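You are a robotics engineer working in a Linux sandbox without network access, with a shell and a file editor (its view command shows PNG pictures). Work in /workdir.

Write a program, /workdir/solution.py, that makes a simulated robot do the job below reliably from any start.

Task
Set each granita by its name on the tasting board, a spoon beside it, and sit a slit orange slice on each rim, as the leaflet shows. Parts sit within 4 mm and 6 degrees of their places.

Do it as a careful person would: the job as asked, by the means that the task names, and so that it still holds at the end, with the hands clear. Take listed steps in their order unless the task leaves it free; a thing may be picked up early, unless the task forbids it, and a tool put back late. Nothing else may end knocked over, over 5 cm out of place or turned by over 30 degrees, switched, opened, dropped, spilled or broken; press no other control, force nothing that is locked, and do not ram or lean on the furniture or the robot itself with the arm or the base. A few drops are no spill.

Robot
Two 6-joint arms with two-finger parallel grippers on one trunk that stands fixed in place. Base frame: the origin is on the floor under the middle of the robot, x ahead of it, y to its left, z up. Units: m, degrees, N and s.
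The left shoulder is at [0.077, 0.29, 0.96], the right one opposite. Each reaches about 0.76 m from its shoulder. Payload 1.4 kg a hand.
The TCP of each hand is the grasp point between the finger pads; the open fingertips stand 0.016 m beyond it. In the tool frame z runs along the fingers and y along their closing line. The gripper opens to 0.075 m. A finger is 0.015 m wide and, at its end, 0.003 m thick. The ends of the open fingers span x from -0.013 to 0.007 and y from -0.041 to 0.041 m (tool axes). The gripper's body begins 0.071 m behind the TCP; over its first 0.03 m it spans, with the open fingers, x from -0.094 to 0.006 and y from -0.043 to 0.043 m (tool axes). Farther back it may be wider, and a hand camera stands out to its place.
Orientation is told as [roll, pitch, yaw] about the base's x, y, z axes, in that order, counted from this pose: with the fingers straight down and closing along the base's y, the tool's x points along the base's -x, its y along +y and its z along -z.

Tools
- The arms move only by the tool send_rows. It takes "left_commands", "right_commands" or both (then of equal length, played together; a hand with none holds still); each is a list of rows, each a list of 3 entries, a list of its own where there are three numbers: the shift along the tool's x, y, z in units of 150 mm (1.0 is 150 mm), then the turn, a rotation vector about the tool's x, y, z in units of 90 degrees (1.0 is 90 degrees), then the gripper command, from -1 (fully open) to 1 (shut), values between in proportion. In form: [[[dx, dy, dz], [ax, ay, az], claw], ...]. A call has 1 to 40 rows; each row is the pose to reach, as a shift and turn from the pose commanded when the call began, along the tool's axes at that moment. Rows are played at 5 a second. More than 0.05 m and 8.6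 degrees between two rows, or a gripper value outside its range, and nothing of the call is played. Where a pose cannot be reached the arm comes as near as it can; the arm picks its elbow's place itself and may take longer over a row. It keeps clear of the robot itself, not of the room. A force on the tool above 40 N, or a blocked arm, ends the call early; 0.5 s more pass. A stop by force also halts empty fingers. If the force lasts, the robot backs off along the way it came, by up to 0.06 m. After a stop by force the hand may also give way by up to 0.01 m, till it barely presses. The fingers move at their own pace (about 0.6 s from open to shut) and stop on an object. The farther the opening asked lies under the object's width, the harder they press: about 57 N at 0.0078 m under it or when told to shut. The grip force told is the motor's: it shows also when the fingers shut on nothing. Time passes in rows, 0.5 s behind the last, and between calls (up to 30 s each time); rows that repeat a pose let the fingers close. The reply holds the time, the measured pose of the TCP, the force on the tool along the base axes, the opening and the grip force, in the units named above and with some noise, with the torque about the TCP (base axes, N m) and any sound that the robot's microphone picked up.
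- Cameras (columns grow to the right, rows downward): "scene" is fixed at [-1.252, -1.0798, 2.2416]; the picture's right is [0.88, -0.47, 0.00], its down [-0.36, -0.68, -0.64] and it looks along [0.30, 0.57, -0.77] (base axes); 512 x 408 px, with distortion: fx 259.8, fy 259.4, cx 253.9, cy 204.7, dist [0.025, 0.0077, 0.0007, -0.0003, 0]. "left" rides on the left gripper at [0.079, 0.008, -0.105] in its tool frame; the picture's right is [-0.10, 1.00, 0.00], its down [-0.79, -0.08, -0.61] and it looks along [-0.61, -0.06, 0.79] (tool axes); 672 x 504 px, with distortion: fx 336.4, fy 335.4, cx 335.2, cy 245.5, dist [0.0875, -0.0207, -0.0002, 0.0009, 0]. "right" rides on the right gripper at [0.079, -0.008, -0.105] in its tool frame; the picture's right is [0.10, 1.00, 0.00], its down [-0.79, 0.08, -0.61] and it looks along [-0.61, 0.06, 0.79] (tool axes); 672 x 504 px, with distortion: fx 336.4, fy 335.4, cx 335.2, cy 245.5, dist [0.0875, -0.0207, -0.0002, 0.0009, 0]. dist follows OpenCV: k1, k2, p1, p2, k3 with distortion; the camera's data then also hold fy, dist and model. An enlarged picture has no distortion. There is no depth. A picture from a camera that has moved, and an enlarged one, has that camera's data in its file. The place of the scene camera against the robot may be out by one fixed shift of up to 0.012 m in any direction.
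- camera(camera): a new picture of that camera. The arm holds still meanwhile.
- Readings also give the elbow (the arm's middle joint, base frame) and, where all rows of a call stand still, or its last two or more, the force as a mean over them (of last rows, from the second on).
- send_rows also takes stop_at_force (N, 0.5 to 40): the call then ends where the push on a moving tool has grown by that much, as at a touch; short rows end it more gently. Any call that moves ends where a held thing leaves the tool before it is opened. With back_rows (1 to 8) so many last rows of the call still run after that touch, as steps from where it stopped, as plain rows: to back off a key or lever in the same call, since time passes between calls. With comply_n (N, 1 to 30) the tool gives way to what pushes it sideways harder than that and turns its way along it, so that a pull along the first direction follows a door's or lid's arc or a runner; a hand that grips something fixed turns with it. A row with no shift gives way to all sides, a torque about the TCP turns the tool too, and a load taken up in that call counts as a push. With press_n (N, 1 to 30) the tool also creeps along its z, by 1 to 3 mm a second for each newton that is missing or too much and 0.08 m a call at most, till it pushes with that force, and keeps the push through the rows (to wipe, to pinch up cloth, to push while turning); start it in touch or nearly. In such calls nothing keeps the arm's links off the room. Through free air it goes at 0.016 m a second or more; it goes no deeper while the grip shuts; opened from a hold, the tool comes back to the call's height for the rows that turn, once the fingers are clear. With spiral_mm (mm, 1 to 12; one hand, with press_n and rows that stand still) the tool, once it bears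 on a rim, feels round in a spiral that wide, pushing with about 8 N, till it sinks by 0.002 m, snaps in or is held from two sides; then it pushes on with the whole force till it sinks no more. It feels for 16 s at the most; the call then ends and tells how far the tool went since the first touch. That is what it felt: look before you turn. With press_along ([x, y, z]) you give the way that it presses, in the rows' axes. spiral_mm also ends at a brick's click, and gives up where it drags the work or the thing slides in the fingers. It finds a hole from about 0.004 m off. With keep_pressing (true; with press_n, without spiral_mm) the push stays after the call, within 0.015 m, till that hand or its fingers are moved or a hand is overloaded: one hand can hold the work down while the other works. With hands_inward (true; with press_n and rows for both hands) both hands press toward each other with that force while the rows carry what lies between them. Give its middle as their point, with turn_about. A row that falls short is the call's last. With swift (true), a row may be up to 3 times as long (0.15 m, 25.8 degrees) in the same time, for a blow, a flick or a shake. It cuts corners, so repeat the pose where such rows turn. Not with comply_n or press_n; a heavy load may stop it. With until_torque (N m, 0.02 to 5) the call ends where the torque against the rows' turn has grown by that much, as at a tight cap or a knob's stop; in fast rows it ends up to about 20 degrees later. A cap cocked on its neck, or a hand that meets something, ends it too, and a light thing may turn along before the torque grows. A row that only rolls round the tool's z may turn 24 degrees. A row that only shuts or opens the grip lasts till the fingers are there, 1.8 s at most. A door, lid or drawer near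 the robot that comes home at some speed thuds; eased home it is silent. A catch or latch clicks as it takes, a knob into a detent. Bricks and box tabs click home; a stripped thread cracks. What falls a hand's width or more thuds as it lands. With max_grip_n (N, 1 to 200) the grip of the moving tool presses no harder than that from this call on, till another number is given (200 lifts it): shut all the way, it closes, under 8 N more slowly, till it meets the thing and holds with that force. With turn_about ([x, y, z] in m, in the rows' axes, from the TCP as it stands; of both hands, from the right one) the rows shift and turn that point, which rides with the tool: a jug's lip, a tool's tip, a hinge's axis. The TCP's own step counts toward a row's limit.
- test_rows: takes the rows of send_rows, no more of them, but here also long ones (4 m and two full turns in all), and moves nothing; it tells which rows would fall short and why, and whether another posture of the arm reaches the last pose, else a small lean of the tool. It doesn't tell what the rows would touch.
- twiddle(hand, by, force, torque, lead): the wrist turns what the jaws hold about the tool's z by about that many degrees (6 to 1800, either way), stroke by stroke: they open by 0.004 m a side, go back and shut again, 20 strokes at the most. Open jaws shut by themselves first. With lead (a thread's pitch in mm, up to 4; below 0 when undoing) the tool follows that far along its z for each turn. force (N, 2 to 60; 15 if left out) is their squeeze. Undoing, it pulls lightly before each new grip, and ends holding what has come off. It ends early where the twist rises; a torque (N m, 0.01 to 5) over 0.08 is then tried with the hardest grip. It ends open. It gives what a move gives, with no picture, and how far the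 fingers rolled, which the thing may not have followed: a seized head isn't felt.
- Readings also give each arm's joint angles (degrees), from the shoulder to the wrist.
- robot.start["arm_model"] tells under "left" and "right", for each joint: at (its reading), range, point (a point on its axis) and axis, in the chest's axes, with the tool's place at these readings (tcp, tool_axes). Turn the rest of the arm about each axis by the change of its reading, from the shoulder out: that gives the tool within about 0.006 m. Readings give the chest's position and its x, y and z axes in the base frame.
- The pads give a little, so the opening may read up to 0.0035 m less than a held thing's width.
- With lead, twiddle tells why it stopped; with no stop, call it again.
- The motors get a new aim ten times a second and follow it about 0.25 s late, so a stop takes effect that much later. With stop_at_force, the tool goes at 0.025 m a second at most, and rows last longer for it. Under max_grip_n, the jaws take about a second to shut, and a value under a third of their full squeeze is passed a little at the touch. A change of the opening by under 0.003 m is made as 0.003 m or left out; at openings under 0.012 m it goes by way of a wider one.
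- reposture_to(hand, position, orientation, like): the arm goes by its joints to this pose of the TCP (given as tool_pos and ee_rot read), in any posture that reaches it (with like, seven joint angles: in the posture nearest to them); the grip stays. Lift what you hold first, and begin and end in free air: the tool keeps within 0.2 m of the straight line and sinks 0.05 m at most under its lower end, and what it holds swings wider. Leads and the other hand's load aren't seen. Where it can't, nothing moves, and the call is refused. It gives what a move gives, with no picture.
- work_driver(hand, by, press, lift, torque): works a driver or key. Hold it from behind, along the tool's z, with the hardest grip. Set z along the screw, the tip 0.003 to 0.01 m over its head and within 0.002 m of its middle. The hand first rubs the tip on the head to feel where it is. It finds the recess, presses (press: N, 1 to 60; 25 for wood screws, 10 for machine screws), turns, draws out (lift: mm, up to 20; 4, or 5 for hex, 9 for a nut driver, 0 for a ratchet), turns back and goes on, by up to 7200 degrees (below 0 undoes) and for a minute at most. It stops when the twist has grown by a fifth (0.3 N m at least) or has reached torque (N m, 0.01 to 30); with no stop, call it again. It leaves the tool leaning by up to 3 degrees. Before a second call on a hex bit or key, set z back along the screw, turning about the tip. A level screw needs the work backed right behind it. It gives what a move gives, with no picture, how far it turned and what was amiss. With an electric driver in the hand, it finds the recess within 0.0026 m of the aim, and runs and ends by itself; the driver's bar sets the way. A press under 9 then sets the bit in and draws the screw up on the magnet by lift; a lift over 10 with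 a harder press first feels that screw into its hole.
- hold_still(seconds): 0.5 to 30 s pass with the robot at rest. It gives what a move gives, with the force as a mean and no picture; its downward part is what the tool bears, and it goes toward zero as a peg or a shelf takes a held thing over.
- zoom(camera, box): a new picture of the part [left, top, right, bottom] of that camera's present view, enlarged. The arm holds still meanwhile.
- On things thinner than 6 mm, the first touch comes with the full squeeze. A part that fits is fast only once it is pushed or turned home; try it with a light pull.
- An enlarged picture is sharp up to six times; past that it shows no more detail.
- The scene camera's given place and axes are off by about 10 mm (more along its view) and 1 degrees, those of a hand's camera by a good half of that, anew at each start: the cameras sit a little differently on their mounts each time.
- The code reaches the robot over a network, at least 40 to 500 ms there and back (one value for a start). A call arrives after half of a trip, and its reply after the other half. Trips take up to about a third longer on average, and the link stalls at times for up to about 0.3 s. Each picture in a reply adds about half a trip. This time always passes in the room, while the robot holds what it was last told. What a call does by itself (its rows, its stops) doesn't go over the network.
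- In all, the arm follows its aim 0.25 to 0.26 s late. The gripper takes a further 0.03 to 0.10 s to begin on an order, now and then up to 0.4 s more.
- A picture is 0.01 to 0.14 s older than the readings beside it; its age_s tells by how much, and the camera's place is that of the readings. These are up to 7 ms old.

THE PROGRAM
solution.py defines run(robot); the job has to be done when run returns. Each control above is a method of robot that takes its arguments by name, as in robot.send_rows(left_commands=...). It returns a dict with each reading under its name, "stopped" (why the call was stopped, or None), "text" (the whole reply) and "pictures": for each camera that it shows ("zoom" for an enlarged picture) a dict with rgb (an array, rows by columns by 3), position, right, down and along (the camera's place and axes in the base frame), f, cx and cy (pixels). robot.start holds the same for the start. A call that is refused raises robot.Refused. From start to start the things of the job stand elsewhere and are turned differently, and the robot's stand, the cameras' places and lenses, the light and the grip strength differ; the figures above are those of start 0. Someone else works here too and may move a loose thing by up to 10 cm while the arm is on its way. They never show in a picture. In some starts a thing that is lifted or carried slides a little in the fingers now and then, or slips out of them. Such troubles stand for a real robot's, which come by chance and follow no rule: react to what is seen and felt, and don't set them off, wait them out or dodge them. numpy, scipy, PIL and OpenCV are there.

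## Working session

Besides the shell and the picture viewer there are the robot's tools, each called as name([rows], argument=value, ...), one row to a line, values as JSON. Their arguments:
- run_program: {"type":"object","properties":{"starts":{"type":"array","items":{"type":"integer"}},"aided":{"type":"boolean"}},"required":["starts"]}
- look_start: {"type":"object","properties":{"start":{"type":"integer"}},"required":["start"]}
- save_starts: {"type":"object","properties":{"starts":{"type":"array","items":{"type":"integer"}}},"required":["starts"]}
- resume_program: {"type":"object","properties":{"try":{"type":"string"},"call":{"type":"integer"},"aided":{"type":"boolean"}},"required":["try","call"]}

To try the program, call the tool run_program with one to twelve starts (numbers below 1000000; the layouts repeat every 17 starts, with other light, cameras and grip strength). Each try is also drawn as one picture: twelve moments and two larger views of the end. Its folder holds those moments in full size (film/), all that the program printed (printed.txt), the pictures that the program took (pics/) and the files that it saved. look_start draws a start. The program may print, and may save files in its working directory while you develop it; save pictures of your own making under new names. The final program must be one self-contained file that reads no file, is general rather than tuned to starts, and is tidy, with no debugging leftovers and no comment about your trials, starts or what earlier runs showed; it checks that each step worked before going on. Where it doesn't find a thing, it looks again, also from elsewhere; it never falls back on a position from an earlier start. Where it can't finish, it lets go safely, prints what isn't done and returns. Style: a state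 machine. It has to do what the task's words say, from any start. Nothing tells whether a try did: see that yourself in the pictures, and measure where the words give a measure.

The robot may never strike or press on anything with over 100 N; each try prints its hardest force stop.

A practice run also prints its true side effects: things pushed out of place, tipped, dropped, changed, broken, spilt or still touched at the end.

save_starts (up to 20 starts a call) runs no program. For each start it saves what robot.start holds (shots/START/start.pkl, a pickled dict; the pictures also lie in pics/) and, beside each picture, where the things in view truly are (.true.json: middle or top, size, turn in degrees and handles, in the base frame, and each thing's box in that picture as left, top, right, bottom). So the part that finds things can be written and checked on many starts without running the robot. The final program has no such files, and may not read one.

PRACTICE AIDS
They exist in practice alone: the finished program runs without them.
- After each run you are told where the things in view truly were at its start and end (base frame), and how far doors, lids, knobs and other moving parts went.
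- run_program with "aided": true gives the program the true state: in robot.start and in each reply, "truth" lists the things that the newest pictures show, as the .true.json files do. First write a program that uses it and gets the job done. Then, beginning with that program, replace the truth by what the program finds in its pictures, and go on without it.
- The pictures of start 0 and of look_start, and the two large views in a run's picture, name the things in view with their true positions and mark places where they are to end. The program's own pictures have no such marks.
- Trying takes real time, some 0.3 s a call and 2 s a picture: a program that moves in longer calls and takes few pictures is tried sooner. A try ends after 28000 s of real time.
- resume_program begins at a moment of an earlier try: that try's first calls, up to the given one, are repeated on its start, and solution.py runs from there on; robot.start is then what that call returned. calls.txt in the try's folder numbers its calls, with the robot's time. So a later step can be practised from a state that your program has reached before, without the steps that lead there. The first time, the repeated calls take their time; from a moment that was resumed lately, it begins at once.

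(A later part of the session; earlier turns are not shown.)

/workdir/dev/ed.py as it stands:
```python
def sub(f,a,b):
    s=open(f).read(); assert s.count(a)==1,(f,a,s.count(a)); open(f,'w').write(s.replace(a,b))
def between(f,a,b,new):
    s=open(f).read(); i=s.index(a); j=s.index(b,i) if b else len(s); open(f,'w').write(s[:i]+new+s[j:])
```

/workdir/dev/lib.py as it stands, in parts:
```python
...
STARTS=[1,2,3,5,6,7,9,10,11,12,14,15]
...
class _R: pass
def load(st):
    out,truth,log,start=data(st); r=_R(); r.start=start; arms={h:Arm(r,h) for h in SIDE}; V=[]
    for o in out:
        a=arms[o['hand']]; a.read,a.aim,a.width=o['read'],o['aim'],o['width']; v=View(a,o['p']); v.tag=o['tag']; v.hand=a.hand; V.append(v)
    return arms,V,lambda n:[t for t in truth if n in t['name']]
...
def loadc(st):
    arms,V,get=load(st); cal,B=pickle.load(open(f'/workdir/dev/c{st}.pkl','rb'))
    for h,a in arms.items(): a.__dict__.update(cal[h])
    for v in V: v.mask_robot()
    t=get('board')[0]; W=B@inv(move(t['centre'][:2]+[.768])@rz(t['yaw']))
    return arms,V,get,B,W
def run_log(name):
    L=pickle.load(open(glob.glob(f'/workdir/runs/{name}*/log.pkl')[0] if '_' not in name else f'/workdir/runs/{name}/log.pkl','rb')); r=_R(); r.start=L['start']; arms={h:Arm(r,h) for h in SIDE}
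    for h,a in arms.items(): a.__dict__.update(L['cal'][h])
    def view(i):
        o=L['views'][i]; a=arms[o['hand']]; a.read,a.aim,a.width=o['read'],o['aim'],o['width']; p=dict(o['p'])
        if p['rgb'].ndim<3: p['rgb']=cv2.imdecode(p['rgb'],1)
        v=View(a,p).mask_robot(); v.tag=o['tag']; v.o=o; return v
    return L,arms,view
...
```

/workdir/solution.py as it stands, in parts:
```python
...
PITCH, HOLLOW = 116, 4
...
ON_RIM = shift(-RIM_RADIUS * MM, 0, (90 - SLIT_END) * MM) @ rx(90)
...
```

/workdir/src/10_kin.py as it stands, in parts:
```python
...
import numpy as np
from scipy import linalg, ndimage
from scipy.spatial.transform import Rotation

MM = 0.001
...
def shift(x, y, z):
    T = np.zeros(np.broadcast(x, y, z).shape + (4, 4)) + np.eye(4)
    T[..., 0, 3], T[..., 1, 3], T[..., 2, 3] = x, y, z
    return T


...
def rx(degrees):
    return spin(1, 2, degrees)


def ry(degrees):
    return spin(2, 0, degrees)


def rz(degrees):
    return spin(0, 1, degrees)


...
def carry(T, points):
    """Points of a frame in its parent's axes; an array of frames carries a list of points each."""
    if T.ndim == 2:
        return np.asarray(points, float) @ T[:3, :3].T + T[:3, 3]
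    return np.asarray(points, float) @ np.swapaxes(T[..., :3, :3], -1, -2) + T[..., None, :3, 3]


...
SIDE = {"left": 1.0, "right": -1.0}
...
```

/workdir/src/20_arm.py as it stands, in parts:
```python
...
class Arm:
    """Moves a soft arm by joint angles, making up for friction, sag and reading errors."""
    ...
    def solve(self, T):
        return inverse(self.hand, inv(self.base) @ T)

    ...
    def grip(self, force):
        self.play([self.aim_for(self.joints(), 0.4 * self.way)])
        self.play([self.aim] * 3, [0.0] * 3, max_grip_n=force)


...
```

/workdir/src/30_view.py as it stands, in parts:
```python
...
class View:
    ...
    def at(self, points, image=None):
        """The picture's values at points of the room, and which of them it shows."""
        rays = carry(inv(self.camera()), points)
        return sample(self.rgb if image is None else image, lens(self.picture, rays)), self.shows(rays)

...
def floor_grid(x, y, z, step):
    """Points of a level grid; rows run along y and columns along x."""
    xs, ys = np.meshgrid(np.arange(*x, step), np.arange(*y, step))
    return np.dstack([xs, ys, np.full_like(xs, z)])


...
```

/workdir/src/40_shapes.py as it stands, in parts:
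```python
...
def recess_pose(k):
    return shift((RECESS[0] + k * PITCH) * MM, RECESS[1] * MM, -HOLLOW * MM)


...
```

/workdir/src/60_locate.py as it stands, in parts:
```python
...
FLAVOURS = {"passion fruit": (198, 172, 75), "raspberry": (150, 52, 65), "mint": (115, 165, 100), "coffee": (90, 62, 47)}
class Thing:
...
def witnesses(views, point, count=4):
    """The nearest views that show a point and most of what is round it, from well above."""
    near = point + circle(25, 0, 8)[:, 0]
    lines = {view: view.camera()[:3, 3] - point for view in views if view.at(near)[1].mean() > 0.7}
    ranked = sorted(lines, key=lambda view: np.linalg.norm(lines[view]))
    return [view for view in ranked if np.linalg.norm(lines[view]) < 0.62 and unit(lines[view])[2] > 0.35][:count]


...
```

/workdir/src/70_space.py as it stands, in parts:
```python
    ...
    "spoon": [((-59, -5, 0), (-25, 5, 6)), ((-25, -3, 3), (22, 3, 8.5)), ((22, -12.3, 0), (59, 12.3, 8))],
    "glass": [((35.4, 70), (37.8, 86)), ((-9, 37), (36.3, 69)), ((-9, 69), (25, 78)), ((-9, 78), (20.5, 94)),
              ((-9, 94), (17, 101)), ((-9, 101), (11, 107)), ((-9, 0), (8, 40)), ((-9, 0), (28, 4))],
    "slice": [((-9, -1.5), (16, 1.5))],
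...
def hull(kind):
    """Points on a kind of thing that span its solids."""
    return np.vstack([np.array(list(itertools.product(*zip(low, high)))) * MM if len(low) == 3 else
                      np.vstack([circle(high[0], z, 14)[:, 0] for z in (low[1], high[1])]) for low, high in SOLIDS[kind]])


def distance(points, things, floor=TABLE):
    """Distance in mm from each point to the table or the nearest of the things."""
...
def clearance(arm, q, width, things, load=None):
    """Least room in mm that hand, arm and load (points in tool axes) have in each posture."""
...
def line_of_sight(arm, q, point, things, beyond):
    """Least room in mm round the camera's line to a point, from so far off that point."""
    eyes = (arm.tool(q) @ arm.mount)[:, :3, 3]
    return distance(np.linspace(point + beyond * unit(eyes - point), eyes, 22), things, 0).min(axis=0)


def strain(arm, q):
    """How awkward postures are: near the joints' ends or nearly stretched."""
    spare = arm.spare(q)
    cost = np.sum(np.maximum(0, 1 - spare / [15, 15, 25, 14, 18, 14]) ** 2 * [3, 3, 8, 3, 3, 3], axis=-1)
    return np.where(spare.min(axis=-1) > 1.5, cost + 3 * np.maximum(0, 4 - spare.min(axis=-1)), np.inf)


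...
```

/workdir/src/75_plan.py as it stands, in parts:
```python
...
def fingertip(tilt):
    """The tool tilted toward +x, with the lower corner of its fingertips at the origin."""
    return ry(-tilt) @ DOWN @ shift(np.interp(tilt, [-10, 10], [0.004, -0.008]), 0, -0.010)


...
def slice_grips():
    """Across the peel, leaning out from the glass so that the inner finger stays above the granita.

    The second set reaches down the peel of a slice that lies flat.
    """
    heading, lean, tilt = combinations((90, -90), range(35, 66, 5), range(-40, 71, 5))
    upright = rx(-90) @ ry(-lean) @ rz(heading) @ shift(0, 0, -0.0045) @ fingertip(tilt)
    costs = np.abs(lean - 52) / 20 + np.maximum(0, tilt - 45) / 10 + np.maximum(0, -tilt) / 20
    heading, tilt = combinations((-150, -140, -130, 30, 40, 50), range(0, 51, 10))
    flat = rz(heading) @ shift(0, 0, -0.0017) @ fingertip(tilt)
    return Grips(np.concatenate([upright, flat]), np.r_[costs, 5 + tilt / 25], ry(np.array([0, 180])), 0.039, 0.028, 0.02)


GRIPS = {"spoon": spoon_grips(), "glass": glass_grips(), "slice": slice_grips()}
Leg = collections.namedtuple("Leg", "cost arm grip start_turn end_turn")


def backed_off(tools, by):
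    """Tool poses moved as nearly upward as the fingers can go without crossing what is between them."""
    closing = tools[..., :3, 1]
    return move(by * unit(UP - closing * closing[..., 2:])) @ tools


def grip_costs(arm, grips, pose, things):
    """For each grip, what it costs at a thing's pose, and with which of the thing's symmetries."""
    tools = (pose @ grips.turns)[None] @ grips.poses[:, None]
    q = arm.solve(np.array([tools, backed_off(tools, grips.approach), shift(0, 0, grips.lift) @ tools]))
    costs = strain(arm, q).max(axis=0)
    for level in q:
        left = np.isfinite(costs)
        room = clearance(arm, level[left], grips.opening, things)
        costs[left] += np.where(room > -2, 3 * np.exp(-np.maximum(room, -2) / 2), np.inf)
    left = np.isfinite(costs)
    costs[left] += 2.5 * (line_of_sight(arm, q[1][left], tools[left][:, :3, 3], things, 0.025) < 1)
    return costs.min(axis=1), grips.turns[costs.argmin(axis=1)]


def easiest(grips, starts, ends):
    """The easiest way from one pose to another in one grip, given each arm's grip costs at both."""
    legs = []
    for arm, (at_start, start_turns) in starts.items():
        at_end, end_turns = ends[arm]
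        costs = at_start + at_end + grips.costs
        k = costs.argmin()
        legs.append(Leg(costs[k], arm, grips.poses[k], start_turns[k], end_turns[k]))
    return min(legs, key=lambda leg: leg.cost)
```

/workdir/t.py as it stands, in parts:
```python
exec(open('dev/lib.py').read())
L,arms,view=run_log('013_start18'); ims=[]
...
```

View /workdir/m.png

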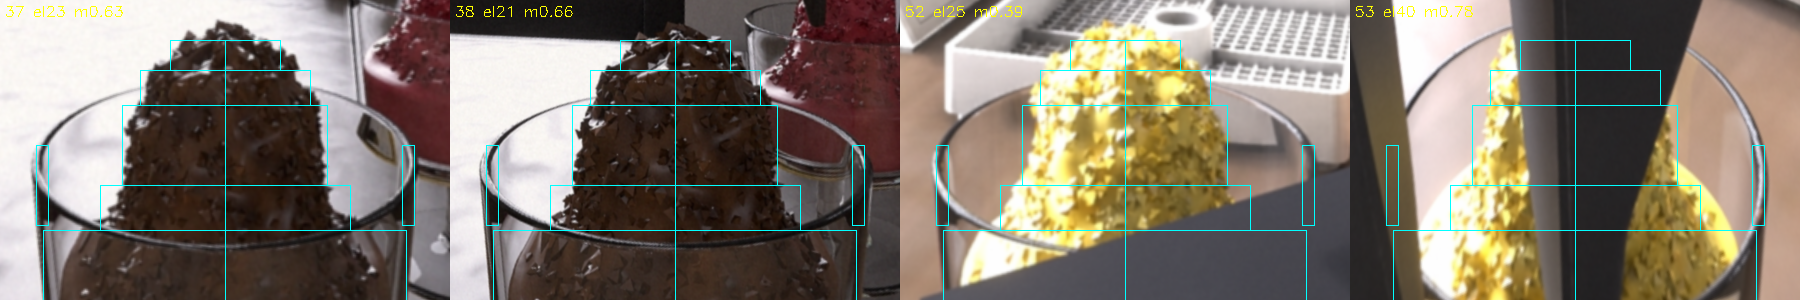

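```bash
cd /workdir && python3 - <<'E'
exec(open('/workdir/dev/ed.py').read())
f='/workdir/src/70_space.py'
sub(f,'''((-9, 78), (20.5, 94)),
              ((-9, 94), (17, 101)), ((-9, 101), (11, 107)), ((-9, 0), (8, 40)), ((-9, 0), (28, 4))],''','''((-9, 78), (20, 90)),
              ((-9, 78), (18.5, 96)), ((-9, 78), (16, 102)), ((-9, 78), (11, 107)), ((-9, 0), (8, 40)), ((-9, 0), (28, 4))],''')
f='/workdir/src/75_plan.py'
sub(f,'''range(35, 66, 5), range(-40, 71, 5))
    upright = rx(-90) @ ry(-lean) @ rz(heading) @ shift(0, 0, -0.0045) @ fingertip(tilt)
    costs = np.abs(lean - 52) / 20 + np.maximum(0, tilt - 45) / 10 + np.maximum(0, -tilt) / 20''',
'''(37, 40, 43, 46, 50, 55, 62), range(-30, 91, 5))
    upright = rx(-90) @ ry(-lean) @ rz(heading) @ shift(0, 0, -0.004) @ fingertip(tilt)
    costs = np.abs(lean - 50) / 25 + np.abs(tilt - 25) / 40''')
sub(f,'0.039, 0.028, 0.02)','0.036, 0.028, 0.02)')
between(f,'Leg = collections','def backed_off','\n\n')
between(f,'def grip_costs',None,'''def grip_costs(arm, grips, pose, things):
    """For each grip, what it costs at a thing's pose, and with which of the thing's symmetries."""
    tools = (pose @ grips.turns)[None] @ grips.poses[:, None]
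    q = arm.solve(np.array([tools, backed_off(tools, grips.approach), shift(0, 0, grips.lift) @ tools]))
    costs = strain(arm, q).max(axis=0)
    room = np.where(np.isfinite(costs), 99.0, -9.0)
    for level in q:
        left = room > -2
        room[left] = np.minimum(room[left], clearance(arm, level[left], grips.opening, things))
    left = room > -2
    costs = np.where(left, costs + 3 * np.exp(-room / 2), np.inf)
    costs[left] += 2.5 * (line_of_sight(arm, q[1][left], tools[left][:, :3, 3], things, 0.025) < 1)
    return costs.min(axis=1), grips.turns[costs.argmin(axis=1)]


class Place:
    """Where a thing can rest on a support."""

    def __init__(self, kind, support, local, flavour=None):
        self.kind, self.support, self.local, self.flavour = kind, support, local, flavour

    def pose(self):
        return self.support.pose @ self.local

    def blockers(self, things):
        points = carry(self.pose(), np.vstack([hull(self.kind), hull(self.kind) / 2]))
        return [thing for thing in things if thing.kind == self.kind and distance(points, [thing], 0).min() < 4]


REGRIP = 7.0    # what it costs to set a thing down on the way
LATER = 60.0    # what it costs to leave a thing for which there is no way as yet


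def next_move(arms, loose, places, berths, things, whim):
    """The thing to move, the place to take it to and the arm to do it, or None.

    The place is a berth if the thing cannot get to its own in one grip. The choice looks ahead, so that
    the rest can be placed too. Whim gives a random cost to each grip of a thing that has given trouble.
    """
    grips, stops = GRIPS[loose[0].kind], places + berths

    def table(pose, but):
        others = [thing for thing in things if thing not in but]
        return np.array([grip_costs(arm, grips, pose, others)[0] + grips.costs / 2 for arm in arms])

    blockers = [stop.blockers(things) for stop in stops]
    ends = np.array([table(stop.pose(), but) for stop, but in zip(stops, blockers)])
    now = np.array([(table(thing.pose, [thing]) + whim(thing) + ends).min(axis=2) for thing in loose])
    later = np.array([(table(thing.pose, loose) + ends).min(axis=(1, 2)) for thing in loose])
    now[np.array([[but not in ([], [thing]) for but in blockers] for thing in loose])] = np.inf
    hops = np.array([(end + ends).min(axis=(1, 2)) + REGRIP for end in ends])
    misfit = np.array([[0 if thing.flavour == place.flavour else np.inf for place in places] for thing in loose])

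    def onward(filled):
        """Cost from each stop to each place, by way of stops that are free."""
        taken = [Thing(place.kind, place.pose()) for place in filled]
        free = np.array([not but and not stop.blockers(taken) for stop, but in zip(stops, blockers)])
        return csgraph.shortest_path(np.where(free[:, None], hops, np.inf))[:, :len(places)]

    first, options = now[..., None] + onward([])[:, None], []
    for k, place in enumerate(places):
        rest = np.minimum((later[..., None] + onward([place])).min(axis=1) + misfit, LATER)
        for i, thing in enumerate(loose):
            others = np.delete(np.delete(rest, i, axis=0), k, axis=1)
            stop, arm = np.unravel_index(first[i, ..., k].argmin(), now.shape[1:])
            total = first[i, stop, arm, k] + misfit[i, k] + others[optimize.linear_sum_assignment(others)].sum()
            options.append((total, thing, stops[stop], arms[arm]))
    best = min(options, key=lambda option: option[0])
    return best[1:] if np.isfinite(best[0]) else None
''')
sub('/workdir/src/10_kin.py','from scipy import linalg, ndimage\n','from scipy import linalg, ndimage, optimize\nfrom scipy.sparse import csgraph\n')
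E
cat > dev/feas.py <<'E'
exec(open('dev/lib.py').read())
LAY=pickle.load(open('dev/layouts.pkl','rb'))
r=_R();r.start=pickle.load(open(f'shots/0/start.pkl','rb'));arms=[Arm(r,h) for h in SIDE]
for st in map(int,sys.argv[1:]):
    t0=time.time();T=[Thing(*t) for t in LAY[st]];B=T[0];T+=[Thing('leaflet',B.pose@shift(0,.095,-.018)@rx(-10)),Thing('robot',np.eye(4))];o=[]
    T=[t for t in T if t.kind not in('spoon','glass')]; G=[Thing('glass',B.pose@recess_pose(j)) for j in range(4)]; T+=G
    loose=[t for t in T if t.kind=='slice']; al=list(loose); places=[Place('slice',g,ON_RIM) for g in G]; berths=[Place('slice',g,rz(a)@ON_RIM) for g in G for a in (-30,35,70)]
    for n in range(10):
        if not loose: break
        m=next_move(arms,loose,places,berths,T,lambda t:0)
        if m is None: o.append('STUCK'); break
        t,p,a=m; g=GRIPS['slice']; ob=[x for x in T if x is not t]; (c1,t1),(c2,t2)=grip_costs(a,g,t.pose,ob),grip_costs(a,g,p.pose(),ob); c=c1+c2+g.costs;k=c.argmin()
        S=t.pose@t1[k]@g.poses[k];E=p.pose()@t2[k]@g.poses[k]
        o.append('%d>%d%s %s%.1f(L%.0f t%.0f c%.0f,%.0f)'%(al.index(t),G.index(p.support),'' if p in places else 'b',a.hand[0],c[k],np.degrees(np.arcsin(abs(E[2,1]))),np.degrees(np.arcsin(abs(g.poses[k][2,2]))),*clearance(a,a.solve(np.array([S,E])),g.opening,ob)))
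        t.pose=p.pose()
        if p in places and not (p is places[0] and 0): places.remove(p); loose.remove(t)
    print(st,*o,'%.0fs'%(time.time()-t0))
E
python3 dev/feas.py 0 1 2 3 4 5 6 7 8 > a.txt & python3 dev/feas.py 9 10 11 12 13 14 15 16 > b.txt; wait; cat a.txt b.txt
```

```text
0 1>0 l1.1(L62 t25 c4,6) 0>1 l5.9(L37 t35 c12,-0) 3>3 r3.1(L40 t50 c11,1) 2>2 r2.9(L43 t60 c7,1) 12s
1 3>2 l3.1(L40 t50 c11,1) 2>3 r3.1(L40 t50 c11,1) 1>1 l3.3(L40 t55 c11,1) 0>0 l6.0(L55 t65 c-1,4) 13s
2 0>0 l1.3(L62 t25 c4,6) 2>3b r0.7(L55 t25 c7,4) 2>1 r3.4(L50 t85 c2,2) 3>2 r2.9(L43 t60 c7,1) 1>3 r2.9(L43 t60 c7,1) 17s
3 1>0b l0.7(L55 t25 c7,4) 1>0 l1.1(L62 t35 c6,6) 3>3 r3.1(L40 t50 c11,1) 2>3b r0.8(L50 t25 c8,3) 2>1 r3.3(L50 t85 c2,2) 0>2 r10.4(L43 t60 c-2,1) 18s
4 2>0b l0.7(L55 t25 c7,4) 2>0 l0.9(L62 t25 c6,6) 0>2b r0.8(L50 t25 c8,3) 0>1 r3.3(L50 t85 c2,2) 3>3 r3.1(L40 t50 c11,1) 1>2 r3.1(L43 t60 c4,1) 22s
5 0>0 l1.5(L55 t55 c7,4) 3>2 r2.9(L43 t60 c7,1) 1>1 l2.9(L43 t60 c7,1) 2>3 r2.9(L43 t60 c6,1) 14s
6 0>1 l3.9(L37 t40 c11,0) 2>0 l1.0(L62 t25 c4,6) 3>3 r3.1(L40 t50 c11,1) 1>2 r3.7(L43 t60 c2,1) 15s
7 0>1 l2.9(L43 t60 c7,1) 1>2 l2.9(L43 t60 c7,1) 2>0 l1.3(L50 t45 c8,3) 3>3 r3.1(L40 t50 c11,1) 14s
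8 0>0 l0.8(L55 t30 c7,4) 3>2 r2.9(L43 t60 c7,1) 2>3 r2.9(L43 t60 c7,1) 1>1 l2.9(L43 t60 c7,1) 14s
9 0>1b r0.7(L55 t25 c7,4) 0>0 l0.8(L62 t25 c6,6) 1>2b r0.8(L55 t30 c7,4) 1>1 l3.9(L50 t80 c3,1) 3>2 r7.9(L37 t55 c5,0) 2>3 r3.1(L40 t50 c11,1) 20s
10 2>0 l1.6(L55 t45 c7,4) 1>1 l3.3(L40 t50 c11,1) 0>2 l3.3(L40 t50 c7,1) 3>3b r0.7(L55 t25 c7,4) 3>3 r3.3(L50 t85 c2,2) 12s
11 0>1 l2.9(L43 t60 c7,1) 1>0 l2.4(L46 t60 c7,2) 2>2 l2.9(L43 t60 c7,1) 3>3 r5.5(L37 t60 c5,0) 11s
12 3>2 r3.7(L43 t60 c2,1) 0>3 r3.7(L37 t45 c11,0) 1>0 l7.3(L37 t60 c7,0) 2>1 l6.6(L37 t60 c7,0) 14s
13 3>3 r3.1(L40 t50 c11,1) 0>0 l2.9(L43 t60 c7,1) 2>1 l3.3(L40 t55 c10,1) 1>2 r3.0(L43 t60 c7,1) 15s
14 0>0 l2.3(L62 t20 c4,6) 2>3b r0.8(L50 t25 c8,3) 2>1 r3.3(L50 t85 c2,2) 1>2 r3.1(L40 t50 c11,1) 3>3 r3.1(L40 t50 c11,1) 19s
15 2>1b l0.7(L55 t25 c7,4) 2>0 l1.3(L62 t45 c6,6) 0>0b l0.8(L55 t25 c7,4) 0>1 l3.3(L50 t85 c2,2) 3>3b r0.7(L55 t25 c7,4) 3>2 r3.4(L50 t90 c2,2) 1>3 r5.0(L40 t60 c7,1) 21s
16 0>1 l2.9(L43 t60 c7,1) 1>0 l1.4(L50 t50 c8,3) 2>2 l2.9(L43 t60 c7,1) 3>3 r3.1(L40 t50 c11,1) 15s
```

```bash
cd /workdir && cat >> src/60_locate.py <<'E'


def read_names(board, views):
    """The flavour printed before each recess, told by the lettering's size, or None if it is unclear.

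    PASSION FRUIT takes two lines; the others are as wide as they are long.
    """
    sizes = []
    for k in range(4):
        plate = board @ recess_pose(k) @ shift(0, -0.061, HOLLOW * MM)
        grid = carry(plate, floor_grid((-0.039, 0.039), (-0.02, 0.02), 0, 0.0005))
        tones = [rgb.sum(axis=2) for rgb, shown in (view.at(grid) for view in witnesses(views, plate[:3, 3], 9)) if shown.all()]
        if len(tones) < 2:
            return None
        tone = np.median([tone / (ndimage.grey_closing(tone, 15) + 1) for tone in tones], axis=0)
        rows, columns = np.nonzero(tone < (1 + np.percentile(tone, 3)) / 2)
        sizes.append([np.ptp(np.percentile(spots, (3, 97))) for spots in (rows, columns)])
    heights, widths = np.transpose(sizes)
    read_names.sizes = heights, widths
    order = np.argsort(np.where(heights == heights.max(), np.inf, widths))
    if heights.max() < 1.25 * np.sort(heights)[-2] or np.diff(widths[order[:3]]).min() < 4:
        return None
    return [sorted(FLAVOURS, key=len)[rank] for rank in np.argsort(order)]
E
cat > t.py <<'E'
exec(open('dev/lib.py').read())
ims=[]
for st in STARTS+['011_start0','013_start18']:
    if st in STARTS: arms,V,get,B,W=loadc(st)
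    else: L,arms,view=run_log(st); V=[view(i) for i in range(24)]; B=L['board']
    print(st,read_names(B,V),*read_names.sizes)
    v=witnesses(V,carry(B,[0,-.04,0]),9)[-1]; ims.append(np.median([v.at(carry(B,floor_grid((-.25,.25),(-.08,0),0,.0007)))[0] for v in witnesses(V,carry(B,[0,-.04,0]),9)],axis=0)[::-1].astype(np.uint8))
grid(ims,2)
E
python3 t.py
```

```text
1 ['passion fruit', 'raspberry', 'mint', 'coffee'] [41. 14. 22. 18.] [ 99. 124.  74. 100.]
2 ['passion fruit', 'raspberry', 'mint', 'coffee'] [40. 14. 22. 18.] [ 99.   123.    74.    99.02]
3 ['passion fruit', 'raspberry', 'mint', 'coffee'] [43. 14. 22. 17.] [102. 123.  73.  99.]
5 ['passion fruit', 'raspberry', 'mint', 'coffee'] [42. 14. 23. 17.] [101.43 123.    74.98  98.  ]
6 ['passion fruit', 'raspberry', 'mint', 'coffee'] [40. 14. 22. 18.] [100.   124.    74.54 100.  ]
7 ['passion fruit', 'raspberry', 'mint', 'coffee'] [41. 14. 22. 18.] [100. 123.  73. 100.]
9 ['passion fruit', 'raspberry', 'mint', 'coffee'] [41. 15. 22. 18.] [ 99. 124.  74. 100.]
10 ['passion fruit', 'raspberry', 'mint', 'coffee'] [41. 15. 22. 17.] [100.   124.    73.    97.58]
11 ['passion fruit', 'raspberry', 'mint', 'coffee'] [41.   15.   22.   17.81] [100. 124.  73.  99.]
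12 ['passion fruit', 'raspberry', 'mint', 'coffee'] [41. 14. 22. 18.] [100.52 125.    74.   101.  ]
14 ['passion fruit', 'raspberry', 'mint', 'coffee'] [42. 14. 22. 17.] [100. 124.  74.  96.]
15 ['passion fruit', 'raspberry', 'mint', 'coffee'] [41.   14.47 23.   18.  ] [100. 124.  74.  99.]
011_start0 ['passion fruit', 'raspberry', 'mint', 'coffee'] [42. 14. 22. 18.] [100.   123.27  74.    99.  ]
013_start18 ['passion fruit', 'raspberry', 'mint', 'coffee'] [40. 14. 21. 17.] [ 98.33 123.    73.    98.  ]
```

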